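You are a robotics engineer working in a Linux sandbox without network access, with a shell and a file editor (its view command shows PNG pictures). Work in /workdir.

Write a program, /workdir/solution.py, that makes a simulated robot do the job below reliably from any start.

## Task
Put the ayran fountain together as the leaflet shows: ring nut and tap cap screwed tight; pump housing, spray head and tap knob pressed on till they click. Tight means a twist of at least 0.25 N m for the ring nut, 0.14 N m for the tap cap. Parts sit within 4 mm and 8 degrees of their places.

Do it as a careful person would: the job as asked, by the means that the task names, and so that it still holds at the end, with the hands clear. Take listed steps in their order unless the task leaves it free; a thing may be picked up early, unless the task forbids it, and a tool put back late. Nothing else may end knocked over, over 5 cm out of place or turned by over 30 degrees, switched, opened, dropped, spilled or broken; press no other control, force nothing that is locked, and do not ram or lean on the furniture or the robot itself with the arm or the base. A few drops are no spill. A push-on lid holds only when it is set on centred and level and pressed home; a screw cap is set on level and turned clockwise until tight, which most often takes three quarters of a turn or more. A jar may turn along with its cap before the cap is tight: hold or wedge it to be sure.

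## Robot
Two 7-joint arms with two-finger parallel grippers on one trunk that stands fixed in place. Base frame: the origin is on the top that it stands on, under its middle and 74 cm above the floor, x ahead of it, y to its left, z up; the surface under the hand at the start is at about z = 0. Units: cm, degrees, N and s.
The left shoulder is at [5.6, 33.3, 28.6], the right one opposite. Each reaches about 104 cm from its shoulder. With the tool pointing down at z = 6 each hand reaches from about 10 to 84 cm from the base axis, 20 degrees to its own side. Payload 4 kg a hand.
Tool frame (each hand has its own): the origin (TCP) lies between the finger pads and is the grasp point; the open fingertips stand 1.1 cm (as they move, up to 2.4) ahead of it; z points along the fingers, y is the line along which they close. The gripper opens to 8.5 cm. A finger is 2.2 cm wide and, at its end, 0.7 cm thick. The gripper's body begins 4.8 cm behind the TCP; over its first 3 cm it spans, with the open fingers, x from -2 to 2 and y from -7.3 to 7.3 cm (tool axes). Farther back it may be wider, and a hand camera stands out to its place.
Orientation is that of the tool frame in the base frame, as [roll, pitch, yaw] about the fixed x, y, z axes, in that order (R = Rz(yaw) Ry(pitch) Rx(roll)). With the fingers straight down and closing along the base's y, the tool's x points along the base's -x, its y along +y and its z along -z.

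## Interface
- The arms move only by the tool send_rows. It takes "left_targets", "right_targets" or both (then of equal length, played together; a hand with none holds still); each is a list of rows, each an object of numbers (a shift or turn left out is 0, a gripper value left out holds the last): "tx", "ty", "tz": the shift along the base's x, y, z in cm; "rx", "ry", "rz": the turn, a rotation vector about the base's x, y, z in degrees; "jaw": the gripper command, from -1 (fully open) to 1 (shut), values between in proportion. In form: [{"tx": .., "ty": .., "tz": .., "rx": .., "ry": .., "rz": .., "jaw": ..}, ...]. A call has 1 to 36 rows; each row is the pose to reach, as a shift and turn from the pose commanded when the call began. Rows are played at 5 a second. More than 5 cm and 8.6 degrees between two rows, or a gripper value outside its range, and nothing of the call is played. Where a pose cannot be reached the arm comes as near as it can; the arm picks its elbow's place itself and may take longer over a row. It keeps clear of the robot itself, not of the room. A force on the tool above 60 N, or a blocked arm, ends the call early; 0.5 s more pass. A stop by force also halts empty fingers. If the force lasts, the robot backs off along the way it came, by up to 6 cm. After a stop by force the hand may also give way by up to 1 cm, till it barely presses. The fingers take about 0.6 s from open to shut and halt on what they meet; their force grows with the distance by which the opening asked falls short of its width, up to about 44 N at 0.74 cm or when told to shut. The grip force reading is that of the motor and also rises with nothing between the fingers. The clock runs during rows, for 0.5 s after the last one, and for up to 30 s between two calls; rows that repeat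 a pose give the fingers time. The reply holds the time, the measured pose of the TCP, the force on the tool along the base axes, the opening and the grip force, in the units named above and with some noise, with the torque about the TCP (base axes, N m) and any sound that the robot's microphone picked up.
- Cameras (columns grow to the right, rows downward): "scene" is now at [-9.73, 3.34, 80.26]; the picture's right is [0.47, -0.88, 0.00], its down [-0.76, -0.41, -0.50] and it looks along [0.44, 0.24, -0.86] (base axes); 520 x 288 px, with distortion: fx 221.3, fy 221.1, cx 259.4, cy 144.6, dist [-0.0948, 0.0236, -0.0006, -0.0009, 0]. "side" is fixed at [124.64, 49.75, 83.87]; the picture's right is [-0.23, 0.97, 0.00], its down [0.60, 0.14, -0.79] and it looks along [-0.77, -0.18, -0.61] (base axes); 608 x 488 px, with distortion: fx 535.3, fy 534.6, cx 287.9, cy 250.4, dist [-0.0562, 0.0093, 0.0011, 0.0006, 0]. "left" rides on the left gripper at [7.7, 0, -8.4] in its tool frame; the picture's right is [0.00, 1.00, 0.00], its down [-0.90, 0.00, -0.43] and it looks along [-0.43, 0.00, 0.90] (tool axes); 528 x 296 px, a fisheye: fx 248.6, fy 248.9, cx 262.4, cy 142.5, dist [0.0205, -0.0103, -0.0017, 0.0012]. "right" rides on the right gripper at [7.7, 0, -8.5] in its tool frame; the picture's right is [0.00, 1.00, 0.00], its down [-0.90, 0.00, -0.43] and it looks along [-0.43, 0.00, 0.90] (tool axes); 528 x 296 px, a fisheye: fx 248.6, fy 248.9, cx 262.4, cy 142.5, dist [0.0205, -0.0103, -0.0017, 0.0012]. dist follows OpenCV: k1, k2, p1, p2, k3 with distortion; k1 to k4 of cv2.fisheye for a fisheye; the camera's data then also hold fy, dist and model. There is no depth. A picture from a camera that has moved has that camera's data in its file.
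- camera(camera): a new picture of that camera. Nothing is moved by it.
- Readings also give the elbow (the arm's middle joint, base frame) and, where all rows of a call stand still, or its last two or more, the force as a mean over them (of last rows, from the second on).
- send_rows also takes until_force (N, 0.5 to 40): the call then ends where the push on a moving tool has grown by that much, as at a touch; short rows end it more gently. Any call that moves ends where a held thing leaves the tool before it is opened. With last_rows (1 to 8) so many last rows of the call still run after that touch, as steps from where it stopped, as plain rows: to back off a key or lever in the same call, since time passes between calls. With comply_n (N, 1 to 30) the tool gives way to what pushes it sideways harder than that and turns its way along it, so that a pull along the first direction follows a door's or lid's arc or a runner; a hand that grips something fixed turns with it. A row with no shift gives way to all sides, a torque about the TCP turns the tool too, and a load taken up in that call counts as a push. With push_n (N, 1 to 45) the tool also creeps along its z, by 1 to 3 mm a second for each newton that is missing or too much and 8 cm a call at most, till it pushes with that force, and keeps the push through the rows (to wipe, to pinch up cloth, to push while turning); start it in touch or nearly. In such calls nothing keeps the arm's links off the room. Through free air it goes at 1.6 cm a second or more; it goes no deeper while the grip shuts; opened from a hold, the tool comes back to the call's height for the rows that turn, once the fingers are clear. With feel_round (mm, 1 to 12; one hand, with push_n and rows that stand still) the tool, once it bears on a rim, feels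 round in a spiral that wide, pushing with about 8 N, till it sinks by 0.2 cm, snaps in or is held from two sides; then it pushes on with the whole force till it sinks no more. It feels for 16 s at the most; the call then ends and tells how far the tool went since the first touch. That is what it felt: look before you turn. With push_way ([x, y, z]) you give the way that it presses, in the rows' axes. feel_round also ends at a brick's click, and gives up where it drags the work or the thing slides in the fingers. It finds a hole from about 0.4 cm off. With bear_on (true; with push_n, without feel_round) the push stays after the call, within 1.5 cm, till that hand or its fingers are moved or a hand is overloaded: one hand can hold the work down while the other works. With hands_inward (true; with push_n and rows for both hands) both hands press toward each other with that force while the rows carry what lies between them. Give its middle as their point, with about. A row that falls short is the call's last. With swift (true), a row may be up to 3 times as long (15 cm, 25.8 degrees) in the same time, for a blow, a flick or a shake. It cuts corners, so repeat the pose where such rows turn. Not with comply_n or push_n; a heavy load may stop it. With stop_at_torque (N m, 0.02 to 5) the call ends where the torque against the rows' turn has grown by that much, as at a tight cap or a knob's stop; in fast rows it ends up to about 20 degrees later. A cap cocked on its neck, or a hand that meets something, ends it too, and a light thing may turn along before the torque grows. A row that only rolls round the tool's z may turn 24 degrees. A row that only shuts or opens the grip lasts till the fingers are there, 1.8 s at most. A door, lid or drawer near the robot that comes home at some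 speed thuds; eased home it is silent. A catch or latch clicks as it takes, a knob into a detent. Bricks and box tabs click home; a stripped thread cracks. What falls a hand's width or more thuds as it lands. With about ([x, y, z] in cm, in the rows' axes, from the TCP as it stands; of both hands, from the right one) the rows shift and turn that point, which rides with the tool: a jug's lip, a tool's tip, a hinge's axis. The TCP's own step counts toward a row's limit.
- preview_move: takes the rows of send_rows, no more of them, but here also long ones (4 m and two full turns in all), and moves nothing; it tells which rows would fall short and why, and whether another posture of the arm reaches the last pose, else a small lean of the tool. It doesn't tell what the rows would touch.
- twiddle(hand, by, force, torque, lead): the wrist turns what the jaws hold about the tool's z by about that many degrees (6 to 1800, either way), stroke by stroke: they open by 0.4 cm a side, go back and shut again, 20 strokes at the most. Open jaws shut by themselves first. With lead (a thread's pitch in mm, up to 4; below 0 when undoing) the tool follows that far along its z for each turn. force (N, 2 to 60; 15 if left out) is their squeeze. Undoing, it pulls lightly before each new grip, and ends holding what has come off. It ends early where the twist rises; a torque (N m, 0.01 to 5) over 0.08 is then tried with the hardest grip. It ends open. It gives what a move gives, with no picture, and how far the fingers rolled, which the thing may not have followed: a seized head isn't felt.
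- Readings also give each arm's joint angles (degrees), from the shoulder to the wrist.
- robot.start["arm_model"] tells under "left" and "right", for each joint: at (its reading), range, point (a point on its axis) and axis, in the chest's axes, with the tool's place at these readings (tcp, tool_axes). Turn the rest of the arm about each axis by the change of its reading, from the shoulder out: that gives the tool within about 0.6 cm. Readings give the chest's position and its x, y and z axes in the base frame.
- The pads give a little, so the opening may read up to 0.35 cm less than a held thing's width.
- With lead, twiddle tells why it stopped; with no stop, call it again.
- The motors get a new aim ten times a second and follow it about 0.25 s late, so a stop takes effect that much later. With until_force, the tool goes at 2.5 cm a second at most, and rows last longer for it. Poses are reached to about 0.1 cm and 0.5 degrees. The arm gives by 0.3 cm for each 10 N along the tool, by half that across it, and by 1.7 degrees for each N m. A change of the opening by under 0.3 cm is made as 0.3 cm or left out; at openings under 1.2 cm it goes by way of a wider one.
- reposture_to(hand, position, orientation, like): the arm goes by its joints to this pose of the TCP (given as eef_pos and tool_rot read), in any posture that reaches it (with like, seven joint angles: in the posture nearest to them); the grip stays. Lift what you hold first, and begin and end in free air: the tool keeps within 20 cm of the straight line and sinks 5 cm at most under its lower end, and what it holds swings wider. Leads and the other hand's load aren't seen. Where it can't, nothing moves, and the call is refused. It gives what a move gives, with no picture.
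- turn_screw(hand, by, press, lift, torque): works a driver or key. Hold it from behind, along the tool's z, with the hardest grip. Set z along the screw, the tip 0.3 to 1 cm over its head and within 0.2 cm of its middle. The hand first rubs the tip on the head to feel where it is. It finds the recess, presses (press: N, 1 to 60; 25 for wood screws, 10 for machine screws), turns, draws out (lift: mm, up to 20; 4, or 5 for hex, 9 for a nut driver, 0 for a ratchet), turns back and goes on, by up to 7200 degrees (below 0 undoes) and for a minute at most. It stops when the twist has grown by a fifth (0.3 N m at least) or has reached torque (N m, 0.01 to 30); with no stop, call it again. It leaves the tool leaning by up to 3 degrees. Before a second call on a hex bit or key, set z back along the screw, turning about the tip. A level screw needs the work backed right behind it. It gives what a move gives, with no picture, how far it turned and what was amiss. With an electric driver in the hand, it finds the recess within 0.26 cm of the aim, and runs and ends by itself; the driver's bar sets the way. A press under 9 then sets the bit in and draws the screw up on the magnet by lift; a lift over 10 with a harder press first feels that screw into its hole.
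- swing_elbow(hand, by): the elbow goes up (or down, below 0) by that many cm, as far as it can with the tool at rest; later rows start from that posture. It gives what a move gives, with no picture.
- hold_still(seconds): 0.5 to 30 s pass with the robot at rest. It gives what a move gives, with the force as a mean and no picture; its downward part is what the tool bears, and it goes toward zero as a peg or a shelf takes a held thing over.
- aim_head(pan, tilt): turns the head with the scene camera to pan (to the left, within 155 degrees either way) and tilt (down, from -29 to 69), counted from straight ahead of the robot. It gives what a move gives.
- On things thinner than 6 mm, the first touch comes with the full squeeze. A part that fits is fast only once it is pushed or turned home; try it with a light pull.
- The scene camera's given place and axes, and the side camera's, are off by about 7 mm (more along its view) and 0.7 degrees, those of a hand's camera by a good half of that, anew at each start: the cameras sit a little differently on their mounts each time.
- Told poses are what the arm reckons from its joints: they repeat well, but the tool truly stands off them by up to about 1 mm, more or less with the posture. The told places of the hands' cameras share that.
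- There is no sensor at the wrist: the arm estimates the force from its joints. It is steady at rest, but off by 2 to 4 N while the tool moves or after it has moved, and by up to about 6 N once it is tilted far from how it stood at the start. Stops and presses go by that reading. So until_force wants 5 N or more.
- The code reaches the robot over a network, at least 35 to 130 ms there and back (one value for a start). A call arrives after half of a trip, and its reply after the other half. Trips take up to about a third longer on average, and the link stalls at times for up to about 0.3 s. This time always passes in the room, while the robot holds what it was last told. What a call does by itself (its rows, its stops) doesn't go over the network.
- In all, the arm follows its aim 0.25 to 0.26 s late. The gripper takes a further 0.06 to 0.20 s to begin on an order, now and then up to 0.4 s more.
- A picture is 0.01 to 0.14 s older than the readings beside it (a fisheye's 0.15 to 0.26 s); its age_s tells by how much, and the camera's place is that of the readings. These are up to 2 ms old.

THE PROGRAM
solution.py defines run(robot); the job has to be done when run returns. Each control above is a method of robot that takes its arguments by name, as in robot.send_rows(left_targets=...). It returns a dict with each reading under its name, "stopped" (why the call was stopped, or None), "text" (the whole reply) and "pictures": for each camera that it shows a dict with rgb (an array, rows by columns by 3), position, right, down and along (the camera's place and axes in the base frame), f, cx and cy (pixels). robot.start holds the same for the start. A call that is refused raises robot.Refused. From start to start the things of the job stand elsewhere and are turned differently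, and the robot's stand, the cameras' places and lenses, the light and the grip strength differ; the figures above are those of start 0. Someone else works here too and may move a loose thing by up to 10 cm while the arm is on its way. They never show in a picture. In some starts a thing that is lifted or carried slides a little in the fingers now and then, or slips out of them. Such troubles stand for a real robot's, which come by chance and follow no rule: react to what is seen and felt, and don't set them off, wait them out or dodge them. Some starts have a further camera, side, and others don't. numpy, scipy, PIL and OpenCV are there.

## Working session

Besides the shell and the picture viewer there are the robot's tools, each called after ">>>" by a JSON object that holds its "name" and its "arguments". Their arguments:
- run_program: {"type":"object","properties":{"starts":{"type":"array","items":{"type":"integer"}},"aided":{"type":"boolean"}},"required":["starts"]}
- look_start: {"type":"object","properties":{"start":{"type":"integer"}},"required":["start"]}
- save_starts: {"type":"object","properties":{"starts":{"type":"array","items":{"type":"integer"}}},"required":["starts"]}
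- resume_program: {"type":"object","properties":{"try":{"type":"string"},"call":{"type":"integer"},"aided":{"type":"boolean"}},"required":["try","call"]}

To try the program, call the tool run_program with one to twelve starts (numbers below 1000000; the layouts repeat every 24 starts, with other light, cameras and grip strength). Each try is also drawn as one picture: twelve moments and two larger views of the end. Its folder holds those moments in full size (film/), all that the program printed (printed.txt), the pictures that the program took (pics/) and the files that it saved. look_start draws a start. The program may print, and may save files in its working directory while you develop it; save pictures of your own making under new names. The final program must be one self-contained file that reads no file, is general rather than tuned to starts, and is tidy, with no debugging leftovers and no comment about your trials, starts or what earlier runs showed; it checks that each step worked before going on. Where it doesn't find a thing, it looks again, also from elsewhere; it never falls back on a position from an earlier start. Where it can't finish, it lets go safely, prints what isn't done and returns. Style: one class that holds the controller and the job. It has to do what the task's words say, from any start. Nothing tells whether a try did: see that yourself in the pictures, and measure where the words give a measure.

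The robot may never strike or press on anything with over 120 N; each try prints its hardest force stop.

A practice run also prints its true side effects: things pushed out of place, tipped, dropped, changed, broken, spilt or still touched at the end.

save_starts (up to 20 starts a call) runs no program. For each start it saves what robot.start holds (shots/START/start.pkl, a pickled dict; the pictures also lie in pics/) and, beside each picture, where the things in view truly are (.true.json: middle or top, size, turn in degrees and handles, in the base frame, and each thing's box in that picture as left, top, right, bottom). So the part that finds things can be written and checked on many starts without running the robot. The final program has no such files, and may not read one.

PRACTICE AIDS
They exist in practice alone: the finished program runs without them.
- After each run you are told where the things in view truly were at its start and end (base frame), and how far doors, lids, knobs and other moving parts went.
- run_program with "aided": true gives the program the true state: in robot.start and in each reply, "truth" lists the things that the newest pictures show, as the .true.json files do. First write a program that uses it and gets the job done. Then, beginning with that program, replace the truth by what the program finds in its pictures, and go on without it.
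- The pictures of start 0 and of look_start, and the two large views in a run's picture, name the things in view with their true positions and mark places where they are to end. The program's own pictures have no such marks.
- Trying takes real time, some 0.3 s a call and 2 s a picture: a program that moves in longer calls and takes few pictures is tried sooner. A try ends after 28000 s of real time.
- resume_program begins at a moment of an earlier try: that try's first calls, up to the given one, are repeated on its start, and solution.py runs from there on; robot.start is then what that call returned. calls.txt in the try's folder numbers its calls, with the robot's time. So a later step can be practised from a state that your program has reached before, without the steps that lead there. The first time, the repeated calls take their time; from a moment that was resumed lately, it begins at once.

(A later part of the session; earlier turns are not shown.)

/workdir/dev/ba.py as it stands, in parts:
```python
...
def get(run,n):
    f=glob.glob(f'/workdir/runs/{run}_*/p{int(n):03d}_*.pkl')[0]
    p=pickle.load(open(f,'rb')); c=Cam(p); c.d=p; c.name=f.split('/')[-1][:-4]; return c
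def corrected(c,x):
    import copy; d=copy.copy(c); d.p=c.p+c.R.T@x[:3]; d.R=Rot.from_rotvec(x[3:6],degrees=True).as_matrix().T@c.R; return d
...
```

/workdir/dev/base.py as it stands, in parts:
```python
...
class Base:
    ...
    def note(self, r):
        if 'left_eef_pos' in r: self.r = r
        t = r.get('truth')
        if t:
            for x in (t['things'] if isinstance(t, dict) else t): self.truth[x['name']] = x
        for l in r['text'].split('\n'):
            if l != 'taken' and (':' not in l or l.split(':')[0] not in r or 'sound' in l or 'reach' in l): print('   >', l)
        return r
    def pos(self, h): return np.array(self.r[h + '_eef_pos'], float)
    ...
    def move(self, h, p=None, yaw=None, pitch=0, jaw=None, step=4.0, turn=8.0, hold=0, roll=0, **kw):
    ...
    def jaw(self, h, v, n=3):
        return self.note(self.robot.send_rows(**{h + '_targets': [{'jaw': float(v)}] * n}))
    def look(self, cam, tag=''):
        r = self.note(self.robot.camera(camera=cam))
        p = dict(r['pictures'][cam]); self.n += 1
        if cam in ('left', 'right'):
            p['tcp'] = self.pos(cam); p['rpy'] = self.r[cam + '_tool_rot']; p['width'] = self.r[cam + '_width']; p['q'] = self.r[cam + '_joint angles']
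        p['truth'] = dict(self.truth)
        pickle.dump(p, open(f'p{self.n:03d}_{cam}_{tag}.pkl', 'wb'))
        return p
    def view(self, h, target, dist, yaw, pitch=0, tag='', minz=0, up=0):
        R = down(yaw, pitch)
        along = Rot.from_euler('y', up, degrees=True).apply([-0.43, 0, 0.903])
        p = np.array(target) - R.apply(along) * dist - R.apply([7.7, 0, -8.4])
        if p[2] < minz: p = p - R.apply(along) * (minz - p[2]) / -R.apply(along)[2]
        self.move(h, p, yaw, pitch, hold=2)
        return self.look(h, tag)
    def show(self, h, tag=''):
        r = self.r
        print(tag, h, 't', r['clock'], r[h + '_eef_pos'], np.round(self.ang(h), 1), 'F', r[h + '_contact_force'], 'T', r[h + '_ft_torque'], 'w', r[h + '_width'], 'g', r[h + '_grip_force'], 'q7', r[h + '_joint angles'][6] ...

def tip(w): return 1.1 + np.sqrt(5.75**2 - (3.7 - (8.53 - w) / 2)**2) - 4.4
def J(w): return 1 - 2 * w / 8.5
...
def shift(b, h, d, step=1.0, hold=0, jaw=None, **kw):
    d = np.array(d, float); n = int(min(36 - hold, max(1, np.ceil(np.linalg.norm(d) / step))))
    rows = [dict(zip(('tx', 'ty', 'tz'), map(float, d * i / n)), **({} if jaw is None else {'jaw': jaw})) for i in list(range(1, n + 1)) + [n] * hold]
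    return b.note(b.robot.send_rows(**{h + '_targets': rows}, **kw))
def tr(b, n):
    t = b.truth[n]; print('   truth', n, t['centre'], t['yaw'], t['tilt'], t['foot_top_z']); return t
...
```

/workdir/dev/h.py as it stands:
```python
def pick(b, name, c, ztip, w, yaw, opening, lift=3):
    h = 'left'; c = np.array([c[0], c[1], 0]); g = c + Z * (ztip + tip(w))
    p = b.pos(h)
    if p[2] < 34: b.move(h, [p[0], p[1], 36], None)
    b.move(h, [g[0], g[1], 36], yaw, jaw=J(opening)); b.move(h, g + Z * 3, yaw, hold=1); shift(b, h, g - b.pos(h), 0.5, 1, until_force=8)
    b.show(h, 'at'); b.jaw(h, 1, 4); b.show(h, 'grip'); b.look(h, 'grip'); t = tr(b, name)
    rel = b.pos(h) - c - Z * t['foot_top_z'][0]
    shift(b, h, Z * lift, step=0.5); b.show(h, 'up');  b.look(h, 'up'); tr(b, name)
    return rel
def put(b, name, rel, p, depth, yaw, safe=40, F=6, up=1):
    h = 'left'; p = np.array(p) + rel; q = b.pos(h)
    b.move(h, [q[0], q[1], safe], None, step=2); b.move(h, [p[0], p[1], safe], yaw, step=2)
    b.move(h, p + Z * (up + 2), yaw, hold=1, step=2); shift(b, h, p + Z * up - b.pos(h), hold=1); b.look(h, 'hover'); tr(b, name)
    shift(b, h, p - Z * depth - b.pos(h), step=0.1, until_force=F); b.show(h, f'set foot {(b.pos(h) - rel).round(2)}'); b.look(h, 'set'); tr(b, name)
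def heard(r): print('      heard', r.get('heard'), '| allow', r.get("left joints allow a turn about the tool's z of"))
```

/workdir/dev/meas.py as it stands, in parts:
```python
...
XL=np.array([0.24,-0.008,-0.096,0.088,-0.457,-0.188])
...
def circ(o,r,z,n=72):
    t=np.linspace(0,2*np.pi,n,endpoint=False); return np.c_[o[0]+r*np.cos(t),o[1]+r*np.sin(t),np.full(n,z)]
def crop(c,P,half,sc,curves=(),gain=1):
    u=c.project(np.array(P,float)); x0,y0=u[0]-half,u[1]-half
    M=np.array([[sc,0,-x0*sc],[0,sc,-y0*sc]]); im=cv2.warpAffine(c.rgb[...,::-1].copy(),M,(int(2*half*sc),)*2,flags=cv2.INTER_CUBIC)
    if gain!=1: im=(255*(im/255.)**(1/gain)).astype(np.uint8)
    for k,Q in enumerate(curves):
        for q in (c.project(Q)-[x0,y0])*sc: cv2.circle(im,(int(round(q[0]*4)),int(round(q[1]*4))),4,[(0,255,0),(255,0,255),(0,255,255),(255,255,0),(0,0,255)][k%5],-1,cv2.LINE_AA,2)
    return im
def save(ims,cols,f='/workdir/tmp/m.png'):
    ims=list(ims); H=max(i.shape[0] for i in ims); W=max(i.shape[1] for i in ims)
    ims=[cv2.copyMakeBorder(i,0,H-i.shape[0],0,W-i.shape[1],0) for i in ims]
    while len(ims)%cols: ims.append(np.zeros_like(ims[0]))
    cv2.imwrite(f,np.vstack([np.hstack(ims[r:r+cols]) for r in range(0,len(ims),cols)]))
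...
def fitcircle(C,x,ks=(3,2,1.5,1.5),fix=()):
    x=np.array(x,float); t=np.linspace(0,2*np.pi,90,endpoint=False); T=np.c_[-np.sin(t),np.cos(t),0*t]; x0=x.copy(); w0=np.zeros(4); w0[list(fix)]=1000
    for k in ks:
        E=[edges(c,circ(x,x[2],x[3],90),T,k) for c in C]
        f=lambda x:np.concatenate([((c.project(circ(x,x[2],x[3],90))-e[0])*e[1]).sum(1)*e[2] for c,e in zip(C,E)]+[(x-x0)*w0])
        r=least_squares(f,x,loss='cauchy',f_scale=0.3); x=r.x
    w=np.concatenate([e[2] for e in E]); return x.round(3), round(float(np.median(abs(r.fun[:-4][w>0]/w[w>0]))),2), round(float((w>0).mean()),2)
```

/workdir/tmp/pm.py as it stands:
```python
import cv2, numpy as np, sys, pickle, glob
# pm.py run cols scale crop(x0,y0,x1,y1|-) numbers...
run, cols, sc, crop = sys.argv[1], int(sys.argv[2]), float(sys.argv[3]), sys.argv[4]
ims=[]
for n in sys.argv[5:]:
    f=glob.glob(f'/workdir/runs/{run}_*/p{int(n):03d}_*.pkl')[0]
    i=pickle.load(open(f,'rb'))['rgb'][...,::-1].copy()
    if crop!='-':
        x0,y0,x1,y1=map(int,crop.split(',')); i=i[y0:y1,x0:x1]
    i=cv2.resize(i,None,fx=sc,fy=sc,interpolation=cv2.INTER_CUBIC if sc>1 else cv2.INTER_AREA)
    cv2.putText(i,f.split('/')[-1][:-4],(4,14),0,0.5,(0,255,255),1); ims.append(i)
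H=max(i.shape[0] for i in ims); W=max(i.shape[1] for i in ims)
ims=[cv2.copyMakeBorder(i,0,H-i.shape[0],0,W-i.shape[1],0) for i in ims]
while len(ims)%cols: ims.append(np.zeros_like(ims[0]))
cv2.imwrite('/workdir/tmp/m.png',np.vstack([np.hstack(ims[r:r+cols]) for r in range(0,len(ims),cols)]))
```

View /workdir/tmp/m.png

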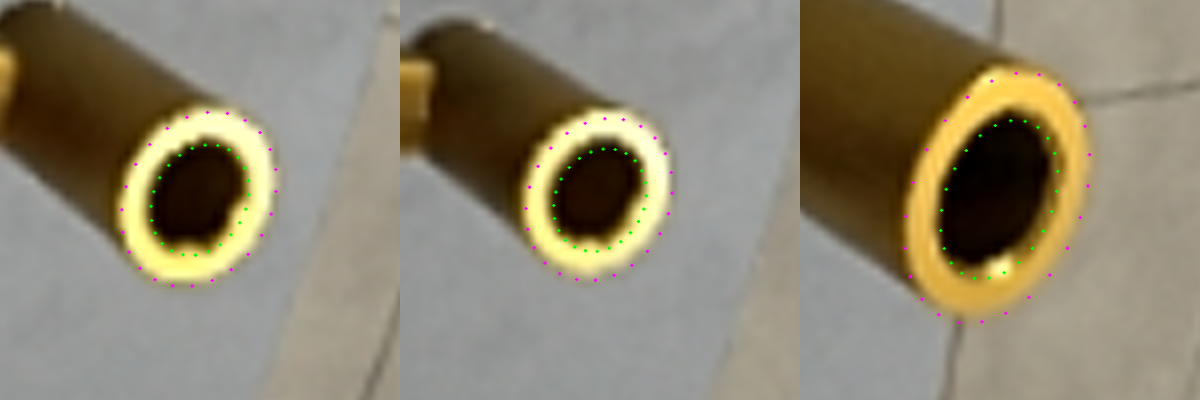

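>>> {"name": "resume_program", "arguments": {"try": "014_start7", "call": 263, "aided": true}}

```text
start 7: the program ran to its end; ended at 650 s after 21 calls; force stops 0; side effects: none; picture: runs/015_start7/film.png
truly, at the start (base frame, cm): ayran fountain middle [27.6, 27.9, 9.4], turned 97.0 degrees; drip tray middle [47.3, 48.6, 1.1], turned 97.0 degrees; drip grid middle [47.4, 59.3, 1.0], turned 85.0 degrees; basin gasket middle [38.8, 45.9, 0.4], turned 81.0 degrees; copper basin middle [36.9, -1.9, 3.0], turned 77.0 degrees; impeller middle [39.0, 63.2, 0.9], turned 75.0 degrees; riser tube middle [29.2, 44.2, 5.8], turned 115.0 degrees; froth dish middle [27.2, 61.7, 1.7], turned 81.0 degrees; tap piston middle [26.9, 49.3, 4.6], turned 115.0 degrees; ring nut middle [38.5, 55.3, 0.8], turned 78.0 degrees; pump housing middle [38.0, 70.0, 2.6], turned 87.0 degrees; spray head middle [30.2, 75.5, 1.4], turned 65.0 degrees; tap cap middle [50.8, 69.2, 0.8], turned 115.0 degrees; tap knob middle [39.7, 81.1, 1.2], turned 100.0 degrees; leaflet middle [8.8, 62.4, 13.3], turned 84.0 degrees; drying block middle [28.0, 46.8, 1.4], turned 115.0 degrees
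truly, at the end (base frame, cm): ayran fountain middle [27.6, 27.9, 9.4], turned 97.0 degrees; drip tray middle [37.8, 29.1, 2.3], turned 97.0 degrees; drip grid middle [37.9, 29.2, 3.6], turned 97.0 degrees; copper basin middle [25.8, 27.8, 17.3], turned 97.0 degrees; riser tube middle [23.2, 27.4, 24.6], turned 115.0 degrees; froth dish middle [23.2, 27.4, 25.1], turned 82.0 degrees; tap piston middle [26.9, 49.3, 4.6], turned 115.0 degrees; ring nut middle [23.1, 27.4, 15.5], turned 74.0 degrees; pump housing middle [23.1, 27.4, 18.9], turned 92.0 degrees; spray head middle [23.2, 27.4, 30.0], turned 65.0 degrees; tap cap middle [50.8, 69.2, 0.8], turned 115.0 degrees; tap knob middle [39.7, 81.1, 1.2], turned 100.0 degrees; drying block middle [28.0, 46.8, 1.4], turned 115.0 degrees
 left t 619.1 [38.2, 25.31, 27.14] [-83.2   0.    0. ] F [-0.2, 0.4, -1.1] T [-0.1, -0.01, 0.01] w 7.97 g 0.1 q7 -107.9 
 left t 624.0 [33.79, 28.79, 27.18] [-172.7   -0.1    0.1] F [0.7, 0.1, -3.0] T [0.03, -0.16, -0.15] w 7.97 g 0.0 q7 -15.8 
 left t 628.9 [37.28, 33.12, 27.2] [-263.3    0.1    0.3] F [-0.1, 0.7, -1.5] T [-0.04, -0.12, 0.02] w 7.97 g 0.0 q7 85.1 
 left t 633.8 [37.86, 29.22, 28.19] [-172.8  -29.7   -0.2] F [1.9, -0.5, -1.7] T [0.12, 0.18, -0.03] w 7.97 g 0.1 q7 -2.2 
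 left t 638.7 [37.7, 29.83, 28.13] [-263.2  -25.1    0.3] F [0.1, -0.2, -0.2] T [0.02, -0.25, 0.05] w 7.97 g 0.1 q7 50.4 
 left t 647.3 [37.93, 28.66, 28.23] [-83.2 -24.9   0.2] F [0.2, -0.5, -2.8] T [-0.15, -0.05, -0.12] w 7.97 g 0.1 q7 -67.5
```

```bash
cd /workdir && tail -1 runs/015_start7/calls.txt; cat > tmp/a.py <<'E'
import sys; sys.path.insert(0,'/workdir/dev')
from meas import *
C=[corrected(get('015',n),XL) for n in range(1,7)]
AX=np.array([23.085,27.413]); a=np.radians(7)
T=AX+14.8*np.array([np.cos(a),np.sin(a)])
print(T)
for r in (0.76,1.2):
    x=fitcircle(C,[T[0],T[1],r,20.1],ks=(4,3,2,1.5)); print(x)
x=x[0]
save([crop(c,[x[0],x[1],19],90,2.5,[circ(x,0.76,x[3],24),circ(x,x[2],x[3],24)]) for c in C],3)
E
python tmp/a.py
```

```text
284 650.4 s send_rows
[37.77468304 29.21666628]
(array([37.771, 29.219,  0.743, 20.   ]), 0.21, 1.0)
(array([37.766, 29.218,  1.203, 20.055]), 0.23, 0.98)
```

View /workdir/tmp/m.png

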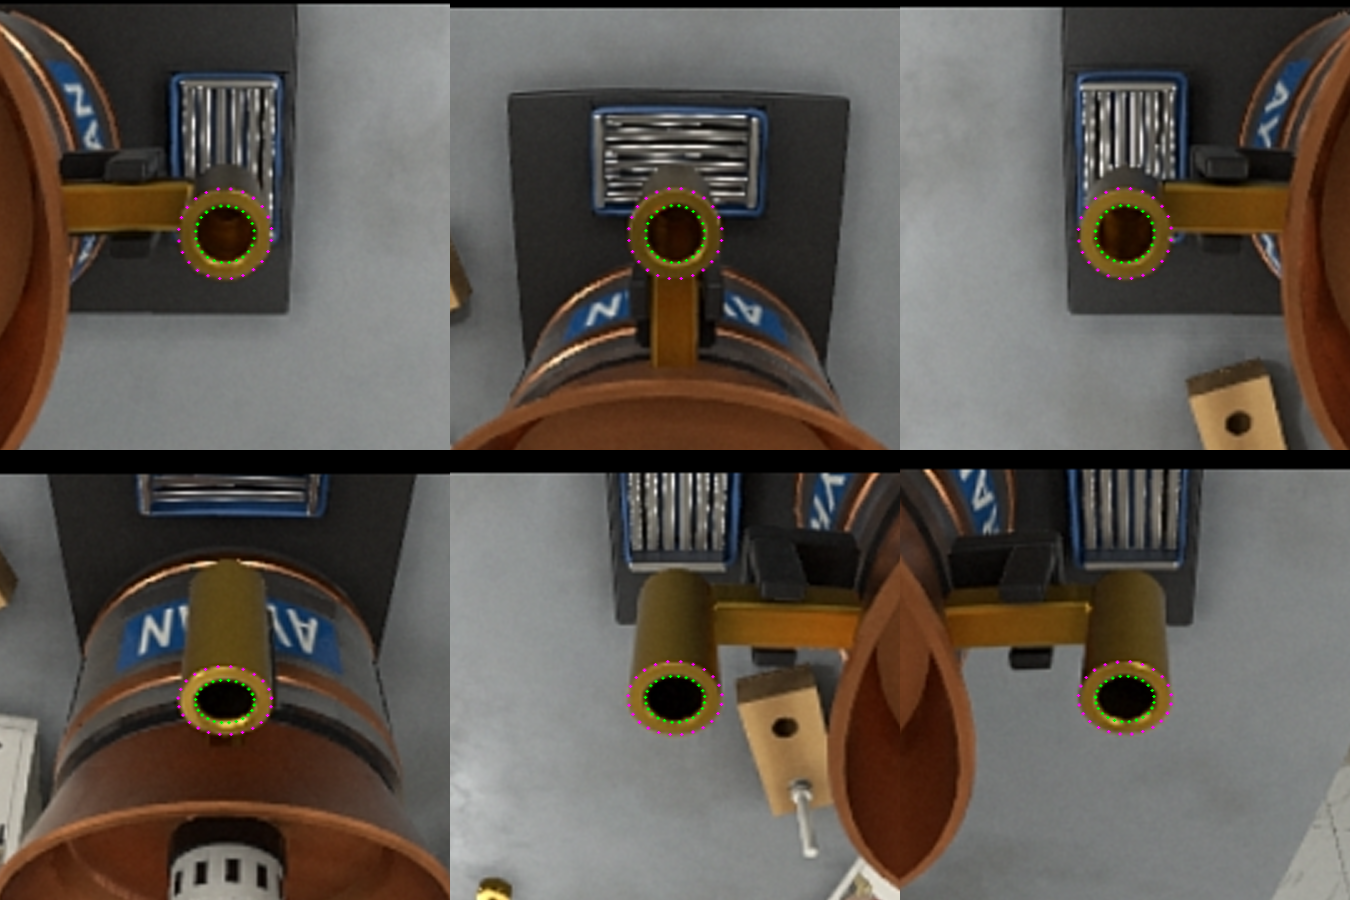

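```bash
cd /workdir && cat > dev/x2.py <<'E'
def run(robot):
    b = Base(robot); h = 'left'
    T = np.array([37.77, 29.22, 0])
    rel = pick(b, 'tap piston', (26.84, 49.33), 6.7, 0.8, -83, 2.6, lift=4)
    put(b, 'tap piston', rel, T + Z * 20.05, 7, -173, safe=40)
    b.jaw(h, J(2.6)); shift(b, h, Z * 6, 2); b.look(h, 'done'); t = tr(b, 'tap piston')
    top = t['foot_top_z'][1]
    for yaw, pitch in ((-83, 0), (-173, 0), (-263, 0)):
        b.move(h, [40, 30, 40], yaw)
        b.view(h, T + Z * top, 16, yaw, pitch, 'stem', minz=top + 5, up=12)
    rel = pick(b, 'tap cap', (50.8, 69.18), 0.4, 3.2, -173, 4.8)
    put(b, 'tap cap', rel, T + Z * top, top - 17.5, -173, safe=36)
    for i in range(8):
        r = b.note(robot.twiddle(hand=h, by=360, force=25, torque=0.25, lead=1.0)); b.show(h, 'tw'); b.look(h, 'tw'); tr(b, 'tap cap'); tr(b, 'tap piston')
        print(r['text'].split('head pan')[1], r['stopped'])
        if r['fingers rolled'] < 350 or r['stopped']: break
    shift(b, h, Z * 8, 2); b.look(h, 'done')
    rel = pick(b, 'tap knob', (39.68, 81.06), 0.6, 2.4, -173, 4.0)
    put(b, 'tap knob', rel, T + Z * top, 2.5, -173, safe=36)
    b.jaw(h, J(3.6)); shift(b, h, Z * 4, 2); b.look(h, 'done'); t = tr(b, 'tap knob'); tr(b, 'tap piston')
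    b.jaw(h, J(0.3))
    shift(b, h, -Z * 4, step=0.2, until_force=6); b.show(h, 'touch')
    for F in (10, 15, 20, 30):
        r = shift(b, h, -Z * 1.5, step=0.1, until_force=F); b.show(h, f'press {F} tip {b.pos(h)[2] - tip(0.3)}'); b.look(h, 'push'); tr(b, 'tap knob'); heard(r)
        if r.get('heard'): break
    shift(b, h, Z * 6, 2); b.look(h, 'done'); t = tr(b, 'tap knob'); tr(b, 'tap piston'); b.look('side')
E
cat dev/base.py dev/h.py dev/x2.py > solution.py
```

```text
(no output)
```

>>> {"name": "resume_program", "arguments": {"try": "015_start7", "call": 284, "aided": true}}

```text
start 7: the program ran to its end; ended at 1043 s after 89 calls; force stops 0; side effects: none; picture: runs/016_start7/film.png
truly, at the start (base frame, cm): ayran fountain middle [27.6, 27.9, 9.4], turned 97.0 degrees; drip tray middle [47.3, 48.6, 1.1], turned 97.0 degrees; drip grid middle [47.4, 59.3, 1.0], turned 85.0 degrees; basin gasket middle [38.8, 45.9, 0.4], turned 81.0 degrees; copper basin middle [36.9, -1.9, 3.0], turned 77.0 degrees; impeller middle [39.0, 63.2, 0.9], turned 75.0 degrees; riser tube middle [29.2, 44.2, 5.8], turned 115.0 degrees; froth dish middle [27.2, 61.7, 1.7], turned 81.0 degrees; tap piston middle [26.9, 49.3, 4.6], turned 115.0 degrees; ring nut middle [38.5, 55.3, 0.8], turned 78.0 degrees; pump housing middle [38.0, 70.0, 2.6], turned 87.0 degrees; spray head middle [30.2, 75.5, 1.4], turned 65.0 degrees; tap cap middle [50.8, 69.2, 0.8], turned 115.0 degrees; tap knob middle [39.7, 81.1, 1.2], turned 100.0 degrees; leaflet middle [8.8, 62.4, 13.3], turned 84.0 degrees; drying block middle [28.0, 46.8, 1.4], turned 115.0 degrees
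truly, at the end (base frame, cm): ayran fountain middle [27.6, 27.9, 9.4], turned 97.0 degrees; drip tray middle [37.8, 29.1, 2.3], turned 97.0 degrees; drip grid middle [37.9, 29.2, 3.6], turned 97.0 degrees; copper basin middle [25.8, 27.8, 17.3], turned 97.0 degrees; riser tube middle [23.2, 27.4, 24.6], turned 115.0 degrees; froth dish middle [23.2, 27.4, 25.1], turned 82.0 degrees; tap piston middle [37.9, 29.2, 20.0], turned 23.0 degrees; ring nut middle [23.1, 27.4, 15.5], turned 74.0 degrees; pump housing middle [23.1, 27.4, 18.9], turned 92.0 degrees; spray head middle [23.2, 27.4, 30.0], turned 65.0 degrees; tap cap middle [37.8, 29.2, 20.2], turned 111.0 degrees; tap knob middle [38.0, 29.3, 24.2], turned 100.0 degrees; drying block middle [28.0, 46.8, 1.4], turned 115.0 degrees
 27.9]
, tilt: [27.8, 59.2]
stops so far: 1, the hardest at 61 N
fingers rolled: 360.0
strokes: 4 None
at left t 998.6 [39.72, 81.11, 3.1] [-173.1    0.2   -0.4] F [1.6, 0.5, -1.9] T [0.02, 0.06, -0.04] w 4.01 g 0.0 q7 60.2 
grip left t 1000.4 [39.72, 81.1, 3.11] [-173.1    0.2   -0.4] F [1.5, 0.6, -1.7] T [0.03, 0.03, -0.02] w 2.4 g 48.0 q7 60.2 
   truth tap knob [39.7, 81.2, 1.2] 100.0 0 [0.0, 2.4]
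up left t 1002.3 [39.66, 81.07, 6.08] [-173.1    0.2   -0.5] F [0.8, 0.8, -1.8] T [-0.09, -0.1, -0.18] w 2.4 g 47.6 q7 59.6 
   truth tap knob [39.7, 81.2, 4.2] 100.0 0 [3.0, 5.4]
   truth tap knob [37.9, 29.3, 30.0] 101.0 1 [28.8, 31.2]
set foot [37.8  29.19 26.8 ] left t 1020.2 [37.84, 29.23, 29.91] [-172.7    0.     0. ] F [0.8, 0.7, 0.1] T [0.04, 0.12, -0.08] w 2.4 g 47.4 q7 -14.0 stopped in row 26 (left hand): the force on the tool changed by as much as was asked; the 
   truth tap knob [37.9, 29.2, 28.0] 101.0 1 [26.8, 29.2]
   truth tap knob [37.9, 29.2, 28.0] 101.0 1 [26.8, 29.2]
   truth tap piston [37.8, 29.2, 23.7] 23.0 1 [19.6, 27.9]
touch left t 1028.2 [37.86, 29.21, 31.53] [-172.7    0.     0. ] F [-0.1, 0.2, -1.2] T [0.14, -0.12, -0.13] w 0.36 g 0.0 q7 -14.0 stopped in row 15 (left hand): the force on the tool changed by as much as was asked; the 
press 10 tip 29.044995640803748 left t 1030.2 [37.89, 29.22, 31.48] [-172.6    0.     0. ] F [-0.9, -0.2, -0.3] T [0.24, -0.35, -0.12] w 0.19 g 0.1 q7 -14.0 stopped in row 7 (left hand): the force on the tool changed by as much as was asked; the c
   truth tap knob [37.9, 29.4, 27.9] 101.0 2 [26.7, 29.2]
      heard None | allow [190.0, -160.0]
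press 15 tip 28.20499564080375 left t 1033.8 [37.96, 29.27, 30.64] [-172.6    0.4   -0. ] F [0.6, 0.5, 12.7] T [0.4, 0.02, -0.1] w 0.0 g 9.3 q7 -14.1 
   truth tap knob [38.0, 29.4, 27.1] 102.0 2 [25.9, 28.4]
      heard None | allow [190.0, -160.0]
press 20 tip 26.75499564080375 left t 1037.5 [37.96, 29.25, 29.19] [-172.6    0.5   -0. ] F [2.3, 0.2, 13.2] T [0.35, 0.18, 0.06] w 0.0 g 9.3 q7 -14.2 
   truth tap knob [38.0, 29.3, 25.7] 102.0 2 [24.4, 26.9]
      heard None | allow [190.0, -160.0]
press 30 tip 25.344995640803752 left t 1041.2 [37.93, 29.19, 27.78] [-172.7    0.4    0.1] F [-2.2, 0.6, 14.2] T [-0.04, -0.08, 0.05] w 0.0 g 9.4 q7 -14.2 
   truth tap knob [38.0, 29.3, 24.2] 102.0 2 [23.0, 25.5]
      heard None | allow [190.0, -160.0]
   truth tap knob [38.0, 29.3, 24.2] 100.0 2 [23.0, 25.5]
   truth tap piston [37.9, 29.2, 20.0] 23.0 2 [15.9, 24.1]
```

```bash
cd /workdir && cat runs/016_start7/printed.txt | cut -c1-200; tail -1 runs/016_start7/calls.txt; ls runs/016_start7 | grep pkl | wc -l;  python tmp/pm.py 016 6 1 114,60,414,296 $(seq 1 $(ls runs/016_start7 | grep pkl | wc -l))
```

```text
at left t 658.3 [26.82, 49.34, 9.09] [-83.1  -0.2   0.1] F [0.4, 0.8, -2.3] T [-0.26, -0.04, -0.17] w 2.59 g 0.1 q7 -35.5 
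grip left t 660.1 [26.83, 49.34, 9.1] [-83.1  -0.2   0.1] F [0.2, 0.8, -1.8] T [-0.26, -0.05, -0.16] w 0.84 g 47.8 q7 -35.5 
   truth tap piston [26.9, 49.3, 4.6] 115.0 0 [0.5, 8.7]
up left t 662.4 [26.8, 49.34, 13.14] [-83.1  -0.2   0.1] F [1.7, -0.1, -1.0] T [0.11, 0.1, -0.09] w 0.84 g 47.8 q7 -44.1 
   truth tap piston [26.8, 49.3, 8.6] 115.0 0 [4.5, 12.7]
   truth tap piston [37.7, 29.3, 25.1] 24.0 0 [21.0, 29.2]
set foot [37.78 29.17 19.73] left t 674.7 [37.77, 29.18, 28.33] [-173.2    0.1    0. ] F [0.5, 0.1, -0.2] T [0.02, 0.02, -0.02] w 0.84 g 48.0 q7 -12.6 stopped in row 9 (left hand): the force on the to
   truth tap piston [37.7, 29.2, 23.8] 24.0 0 [19.7, 27.9]
   truth tap piston [37.7, 29.2, 23.8] 24.0 0 [19.7, 27.9]
at left t 698.6 [50.85, 69.13, 2.74] [-173.3    0.2    0. ] F [1.8, 0.4, -2.4] T [0.05, 0.13, 0.07] w 4.75 g 0.0 q7 55.1 
grip left t 700.4 [50.86, 69.14, 2.77] [-173.3    0.2    0. ] F [1.6, 0.3, -2.4] T [0.02, 0.11, 0.06] w 3.19 g 48.2 q7 55.1 
   truth tap cap [50.9, 69.2, 0.8] 114.0 0 [0.0, 1.6]
up left t 702.3 [50.86, 69.14, 5.78] [-173.3    0.2    0. ] F [1.8, 0.8, -2.3] T [-0.01, 0.07, -0.15] w 3.19 g 47.8 q7 54.0 
   truth tap cap [50.8, 69.2, 3.8] 114.0 0 [3.0, 4.6]
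   truth tap cap [37.8, 29.2, 29.7] 115.0 0 [28.9, 30.5]
set foot [37.77 29.25 21.92] left t 719.4 [37.83, 29.21, 24.69] [-172.8   -0.1    0.1] F [0.6, -0.1, 0.2] T [0.05, 0.04, -0.08] w 3.19 g 48.2 q7 -10.2 stopped in row 24 (left hand): the force on the t
   truth tap cap [37.8, 29.2, 22.7] 115.0 0 [21.9, 23.5]
tw left t 752.8 [37.79, 29.19, 24.72] [-173.5   -0.3   -0.3] F [0.4, 0.4, 0.2] T [-0.08, -0.07, -0.11] w 4.8 g 0.0 q7 -11.7 
   truth tap cap [37.8, 29.2, 22.7] 113.0 1 [21.9, 23.5]
   truth tap piston [37.8, 29.2, 23.8] 24.0 1 [19.7, 27.9]
, tilt: [27.8, 59.2]
stops so far: 1, the hardest at 61 N
fingers rolled: 360.0
strokes: 4 None
tw left t 786.5 [37.72, 29.21, 24.71] [-173.8   -0.3   -0.1] F [0.3, 1.2, -1.1] T [-0.13, -0.06, -0.26] w 4.8 g 0.0 q7 -12.1 
   truth tap cap [37.8, 29.2, 22.7] 112.0 0 [21.9, 23.5]
   truth tap piston [37.8, 29.2, 23.8] 24.0 0 [19.7, 27.9]
, tilt: [27.8, 59.2]
stops so far: 1, the hardest at 61 N
fingers rolled: 360.0
strokes: 4 None
tw left t 819.9 [37.76, 29.21, 24.74] [-174.    -0.4   -0.5] F [0.6, -0.8, -1.7] T [0.17, -0.01, -0.04] w 4.8 g 0.1 q7 -12.8 
   truth tap cap [37.8, 29.2, 22.7] 112.0 1 [21.8, 23.5]
   truth tap piston [37.7, 29.3, 23.8] 24.0 1 [19.7, 27.9]
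, tilt: [27.8, 59.2]
stops so far: 1, the hardest at 61 N
fingers rolled: 360.0
strokes: 4 None
tw left t 853.8 [37.71, 29.19, 24.72] [-174.3   -0.6   -0.2] F [0.6, 0.8, -1.7] T [-0.1, -0.04, 0.0] w 4.8 g 0.1 q7 -12.4 
   truth tap cap [37.7, 29.2, 22.7] 111.0 1 [21.8, 23.5]
   truth tap piston [37.7, 29.2, 23.8] 24.0 1 [19.7, 27.9]
, tilt: [27.8, 59.2]
stops so far: 1, the hardest at 61 N
fingers rolled: 360.0
strokes: 4 None
tw left t 887.5 [37.74, 29.16, 24.71] [-174.5   -0.9   -0.3] F [1.3, -0.4, -1.2] T [-0.09, 0.09, -0.16] w 4.8 g 0.1 q7 -12.4 
   truth tap cap [37.7, 29.2, 22.7] 111.0 1 [21.8, 23.5]
   truth tap piston [37.7, 29.2, 23.8] 24.0 1 [19.7, 27.9]
, tilt: [27.8, 59.2]
stops so far: 1, the hardest at 61 N
fingers rolled: 360.0
strokes: 4 None
tw left t 921.2 [37.75, 29.26, 24.76] [-174.    -1.2   -0.1] F [1.1, 1.1, -1.6] T [-0.05, 0.24, 0.03] w 4.8 g 0.1 q7 -12.4 
   truth tap cap [37.8, 29.3, 22.7] 111.0 2 [21.8, 23.6]
   truth tap piston [37.8, 29.3, 23.8] 24.0 2 [19.6, 27.9]
, tilt: [27.8, 59.2]
stops so far: 1, the hardest at 61 N
fingers rolled: 360.0
strokes: 4 None
tw left t 954.9 [37.78, 29.31, 24.77] [-174.2   -1.1    0. ] F [-0.6, 0.2, -2.2] T [-0.05, -0.16, -0.01] w 4.8 g 0.0 q7 -12.1 
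   truth tap cap [37.9, 29.3, 22.7] 111.0 3 [21.7, 23.6]
   truth tap piston [37.9, 29.3, 23.8] 23.0 3 [19.6, 27.9]
, tilt: [27.8, 59.2]
stops so far: 1, the hardest at 61 N
fingers rolled: 360.0
strokes: 4 None
tw left t 988.5 [37.75, 29.26, 24.74] [-174.4   -1.3    0. ] F [0.4, -0.3, -0.8] T [0.1, -0.17, -0.17] w 4.8 g 0.0 q7 -12.1 
   truth tap cap [37.8, 29.3, 22.7] 110.0 2 [21.8, 23.5]
   truth tap piston [37.8, 29.3, 23.8] 23.0 2 [19.6, 27.9]
, tilt: [27.8, 59.2]
stops so far: 1, the hardest at 61 N
fingers rolled: 360.0
strokes: 4 None
at left t 998.6 [39.72, 81.11, 3.1] [-173.1    0.2   -0.4] F [1.6, 0.5, -1.9] T [0.02, 0.06, -0.04] w 4.01 g 0.0 q7 60.2 
grip left t 1000.4 [39.72, 81.1, 3.11] [-173.1    0.2   -0.4] F [1.5, 0.6, -1.7] T [0.03, 0.03, -0.02] w 2.4 g 48.0 q7 60.2 
   truth tap knob [39.7, 81.2, 1.2] 100.0 0 [0.0, 2.4]
up left t 1002.3 [39.66, 81.07, 6.08] [-173.1    0.2   -0.5] F [0.8, 0.8, -1.8] T [-0.09, -0.1, -0.18] w 2.4 g 47.6 q7 59.6 
   truth tap knob [39.7, 81.2, 4.2] 100.0 0 [3.0, 5.4]
   truth tap knob [37.9, 29.3, 30.0] 101.0 1 [28.8, 31.2]
set foot [37.8  29.19 26.8 ] left t 1020.2 [37.84, 29.23, 29.91] [-172.7    0.     0. ] F [0.8, 0.7, 0.1] T [0.04, 0.12, -0.08] w 2.4 g 47.4 q7 -14.0 stopped in row 26 (left hand): the force on the to
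   truth tap knob [37.9, 29.2, 28.0] 101.0 1 [26.8, 29.2]
   truth tap knob [37.9, 29.2, 28.0] 101.0 1 [26.8, 29.2]
   truth tap piston [37.8, 29.2, 23.7] 23.0 1 [19.6, 27.9]
touch left t 1028.2 [37.86, 29.21, 31.53] [-172.7    0.     0. ] F [-0.1, 0.2, -1.2] T [0.14, -0.12, -0.13] w 0.36 g 0.0 q7 -14.0 stopped in row 15 (left hand): the force on the tool changed by as muc
press 10 tip 29.044995640803748 left t 1030.2 [37.89, 29.22, 31.48] [-172.6    0.     0. ] F [-0.9, -0.2, -0.3] T [0.24, -0.35, -0.12] w 0.19 g 0.1 q7 -14.0 stopped in row 7 (left hand): the force on 
   truth tap knob [37.9, 29.4, 27.9] 101.0 2 [26.7, 29.2]
      heard None | allow [190.0, -160.0]
press 15 tip 28.20499564080375 left t 1033.8 [37.96, 29.27, 30.64] [-172.6    0.4   -0. ] F [0.6, 0.5, 12.7] T [0.4, 0.02, -0.1] w 0.0 g 9.3 q7 -14.1 
   truth tap knob [38.0, 29.4, 27.1] 102.0 2 [25.9, 28.4]
      heard None | allow [190.0, -160.0]
press 20 tip 26.75499564080375 left t 1037.5 [37.96, 29.25, 29.19] [-172.6    0.5   -0. ] F [2.3, 0.2, 13.2] T [0.35, 0.18, 0.06] w 0.0 g 9.3 q7 -14.2 
   truth tap knob [38.0, 29.3, 25.7] 102.0 2 [24.4, 26.9]
      heard None | allow [190.0, -160.0]
press 30 tip 25.344995640803752 left t 1041.2 [37.93, 29.19, 27.78] [-172.7    0.4    0.1] F [-2.2, 0.6, 14.2] T [-0.04, -0.08, 0.05] w 0.0 g 9.4 q7 -14.2 
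   truth tap knob [38.0, 29.3, 24.2] 102.0 2 [23.0, 25.5]
      heard None | allow [190.0, -160.0]
   truth tap knob [38.0, 29.3, 24.2] 100.0 2 [23.0, 25.5]
   truth tap piston [37.9, 29.2, 20.0] 23.0 2 [15.9, 24.1]
373 1042.6 s camera
32
```

View /workdir/tmp/m.png

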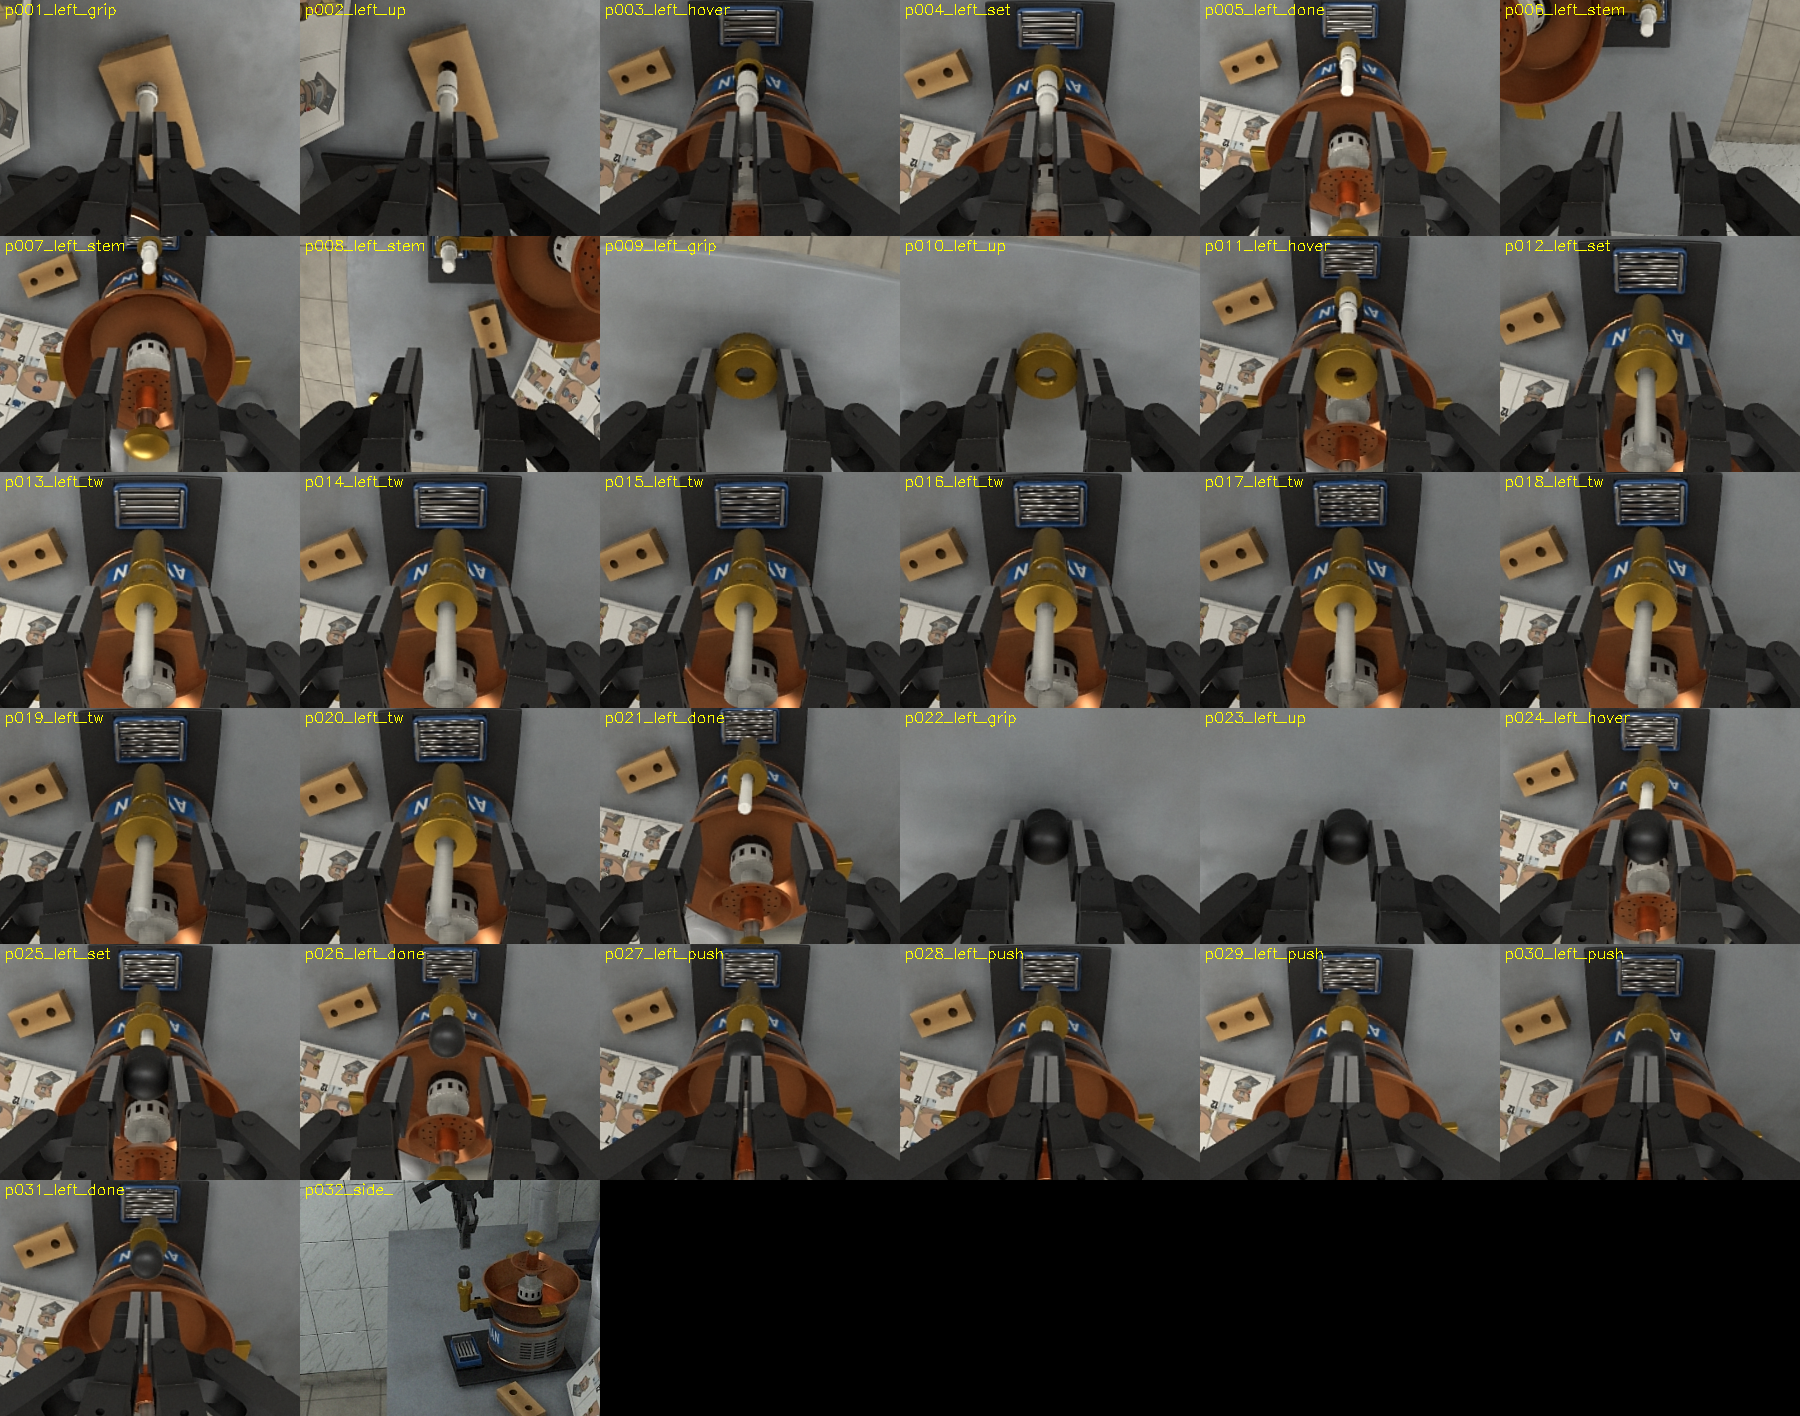

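```bash
cd /workdir && sed -n 284,302p runs/016_start7/calls.txt; cat > dev/x2.py <<'E'
def run(robot):
    b = Base(robot); h = 'left'
    T = np.array([37.77, 29.22, 0])
    rel = Z * 8.6
    for F in (20, 20):
        r = shift(b, h, -Z * 6, step=0.2, until_force=F); b.show(h, f'press {F} foot {(b.pos(h) - rel).round(2)}'); b.look(h, 'push'); tr(b, 'tap piston'); heard(r)
    b.jaw(h, J(2.6)); shift(b, h, Z * 5, 2); b.look(h, 'done'); t = tr(b, 'tap piston')
    b.jaw(h, J(0.0)); shift(b, h, -Z * 5, step=0.2, until_force=6); b.show(h, f'touch {b.pos(h)[2] - tip(0)}')
    r = shift(b, h, -Z * 2, step=0.1, until_force=30); b.show(h, f'press {b.pos(h)[2] - tip(0)}'); b.look(h, 'push'); t = tr(b, 'tap piston'); heard(r)
    shift(b, h, Z * 5, 2, jaw=J(8))
    top = t['foot_top_z'][1]
    for yaw, pitch in ((-83, 0), (-173, 0), (-263, 0)):
        b.move(h, [40, 30, 40], yaw)
        b.view(h, T + Z * top, 16, yaw, pitch, 'stem', minz=top + 5, up=12)
    rel = pick(b, 'tap cap', (50.8, 69.18), 0.4, 3.2, -173, 4.8)
    put(b, 'tap cap', rel, T + Z * top, top - 17.5, -173, safe=36)
    for i in range(8):
        r = b.note(robot.twiddle(hand=h, by=360, force=25, torque=0.25, lead=1.0)); b.show(h, 'tw'); b.look(h, 'tw'); tr(b, 'tap cap')
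        print(r['fingers rolled'], r['stopped'])
        if r['fingers rolled'] < 350 or r['stopped']: break
    shift(b, h, Z * 8, 2); b.look(h, 'done')
    rel = pick(b, 'tap knob', (39.68, 81.06), 0.6, 2.4, -173, 4.0)
    put(b, 'tap knob', rel, T + Z * top, 2.5, -173, safe=36)
    b.jaw(h, J(3.6)); shift(b, h, Z * 4, 2); b.look(h, 'done'); t = tr(b, 'tap knob'); tr(b, 'tap piston')
    b.jaw(h, J(0.0))
    shift(b, h, -Z * 4, step=0.2, until_force=6); b.show(h, 'touch')
    for F in (10, 15, 20, 30):
        r = shift(b, h, -Z * 1.5, step=0.1, until_force=F); b.show(h, f'press {F} tip {b.pos(h)[2] - tip(0.3)}'); b.look(h, 'push'); tr(b, 'tap knob'); heard(r)
        if r.get('heard') or not r['stopped']: break
    shift(b, h, Z * 6, 2); b.look(h, 'done'); t = tr(b, 'tap knob'); tr(b, 'tap piston'); b.look('side')
E
cat dev/base.py dev/h.py dev/x2.py > solution.py
```

```text
284 650.4 s send_rows
285 654.1 s send_rows
286 656.1 s send_rows
287 658.3 s send_rows
288 660.1 s send_rows
289 660.2 s camera
290 662.4 s send_rows
291 662.5 s camera
292 666.1 s send_rows
293 669.1 s send_rows
294 670.9 s send_rows
295 672.3 s send_rows
296 672.4 s camera
297 674.7 s send_rows
298 674.8 s camera
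299 676.2 s send_rows
300 677.4 s send_rows
301 677.5 s camera
302 680.5 s send_rows
```

>>> {"name": "resume_program", "arguments": {"try": "016_start7", "call": 298, "aided": true}}

```text
start 7: the program ran to its end; ended at 898 s after 73 calls; force stops 0; side effects: none; picture: runs/017_start7/film.png
truly, at the start (base frame, cm): ayran fountain middle [27.6, 27.9, 9.4], turned 97.0 degrees; drip tray middle [47.3, 48.6, 1.1], turned 97.0 degrees; drip grid middle [47.4, 59.3, 1.0], turned 85.0 degrees; basin gasket middle [38.8, 45.9, 0.4], turned 81.0 degrees; copper basin middle [36.9, -1.9, 3.0], turned 77.0 degrees; impeller middle [39.0, 63.2, 0.9], turned 75.0 degrees; riser tube middle [29.2, 44.2, 5.8], turned 115.0 degrees; froth dish middle [27.2, 61.7, 1.7], turned 81.0 degrees; tap piston middle [26.9, 49.3, 4.6], turned 115.0 degrees; ring nut middle [38.5, 55.3, 0.8], turned 78.0 degrees; pump housing middle [38.0, 70.0, 2.6], turned 87.0 degrees; spray head middle [30.2, 75.5, 1.4], turned 65.0 degrees; tap cap middle [50.8, 69.2, 0.8], turned 115.0 degrees; tap knob middle [39.7, 81.1, 1.2], turned 100.0 degrees; leaflet middle [8.8, 62.4, 13.3], turned 84.0 degrees; drying block middle [28.0, 46.8, 1.4], turned 115.0 degrees
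truly, at the end (base frame, cm): ayran fountain middle [27.6, 27.9, 9.4], turned 97.0 degrees; drip tray middle [37.8, 29.1, 2.3], turned 97.0 degrees; drip grid middle [37.9, 29.2, 3.6], turned 97.0 degrees; copper basin middle [25.8, 27.8, 17.3], turned 97.0 degrees; riser tube middle [23.2, 27.4, 24.6], turned 115.0 degrees; froth dish middle [23.2, 27.4, 25.1], turned 82.0 degrees; ring nut middle [23.2, 27.4, 15.5], turned 74.0 degrees; pump housing middle [23.2, 27.4, 18.9], turned 92.0 degrees; spray head middle [23.2, 27.4, 30.0], turned 65.0 degrees; tap cap middle [37.8, 29.2, 19.7], turned 116.0 degrees; tap knob middle [37.9, 29.2, 23.1], turned 100.0 degrees; drying block middle [28.0, 46.8, 1.4], turned 115.0 degrees
 q7 -14.5 the twist at the wrist rose to the torque asked for
   truth tap cap [37.8, 29.2, 19.7] 116.0 0 [18.9, 20.5]
350.0 the twist at the wrist rose to the torque asked for
at left t 859.3 [39.72, 81.01, 3.05] [-172.9    0.    -0.2] F [1.3, 0.0, -1.6] T [-0.06, 0.12, -0.04] w 4.01 g 0.1 q7 62.5 
grip left t 861.1 [39.72, 81.01, 3.07] [-172.9    0.    -0.2] F [1.2, 0.2, -1.3] T [-0.07, 0.11, -0.04] w 2.4 g 47.6 q7 62.5 
   truth tap knob [39.7, 81.1, 1.2] 100.0 0 [0.0, 2.4]
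up left t 863.0 [39.65, 81.07, 6.05] [-172.9    0.    -0.2] F [1.7, 1.6, -1.0] T [-0.35, 0.14, -0.05] w 2.4 g 47.8 q7 61.8 
   truth tap knob [39.7, 81.1, 4.2] 100.0 0 [3.0, 5.4]
   truth tap knob [37.8, 29.2, 25.2] 100.0 0 [24.0, 26.5]
set foot [37.82 29.19 22.06] left t 881.2 [37.86, 29.14, 25.13] [-172.9    0.     0. ] F [1.2, 0.3, 1.1] T [0.16, 0.0, -0.09] w 2.4 g 47.4 q7 -13.6 stopped in row 25 (left hand): the force on the tool changed by as much as was asked; the 
   truth tap knob [37.9, 29.2, 23.2] 100.0 0 [22.0, 24.5]
   truth tap knob [37.9, 29.2, 23.2] 100.0 1 [22.0, 24.5]
   truth tap piston [37.9, 29.2, 19.0] 23.0 1 [14.9, 23.1]
touch left t 888.9 [37.79, 29.15, 26.8] [-173.4    0.     0. ] F [-0.1, 0.0, -0.7] T [0.15, -0.13, -0.02] w 0.0 g 37.5 q7 -13.2 stopped in row 14 (left hand): the force on the tool changed by as much as was asked; the 
press 10 tip 24.36499564080375 left t 890.8 [37.88, 29.18, 26.8] [-173.4    0.1    0. ] F [0.5, 0.7, 0.5] T [0.04, -0.11, -0.11] w 0.0 g 38.3 q7 -13.1 stopped in row 6 (left hand): the force on the tool changed by as much as was asked; the c
   truth tap knob [38.0, 29.2, 23.2] 100.0 1 [22.0, 24.5]
      heard None | allow [190.0, -160.0]
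press 15 tip 24.344995640803752 left t 893.4 [37.88, 29.19, 26.78] [-173.4    0.5    0.1] F [0.3, 0.7, -1.1] T [0.05, -0.14, -0.14] w 0.0 g 38.4 q7 -13.1 stopped in row 10 (left hand): the force on the tool changed by as much as was asked; the 
   truth tap knob [37.9, 29.2, 23.2] 100.0 1 [22.0, 24.4]
      heard None | allow [190.0, -160.0]
press 20 tip 24.234995640803753 left t 896.4 [37.87, 29.15, 26.67] [-173.4    0.7    0.1] F [-0.4, 1.2, -0.1] T [-0.14, -0.27, -0.03] w 0.0 g 38.5 q7 -13.1 stopped in row 11 (left hand): the force on the tool changed by as much as was asked; the 
   truth tap knob [37.9, 29.2, 23.1] 100.0 1 [21.9, 24.3]
      heard snap | allow [190.0, -160.0]
   truth tap knob [37.9, 29.2, 23.1] 100.0 1 [21.9, 24.3]
   truth tap piston [37.9, 29.2, 19.0] 23.0 1 [14.9, 23.1]
```

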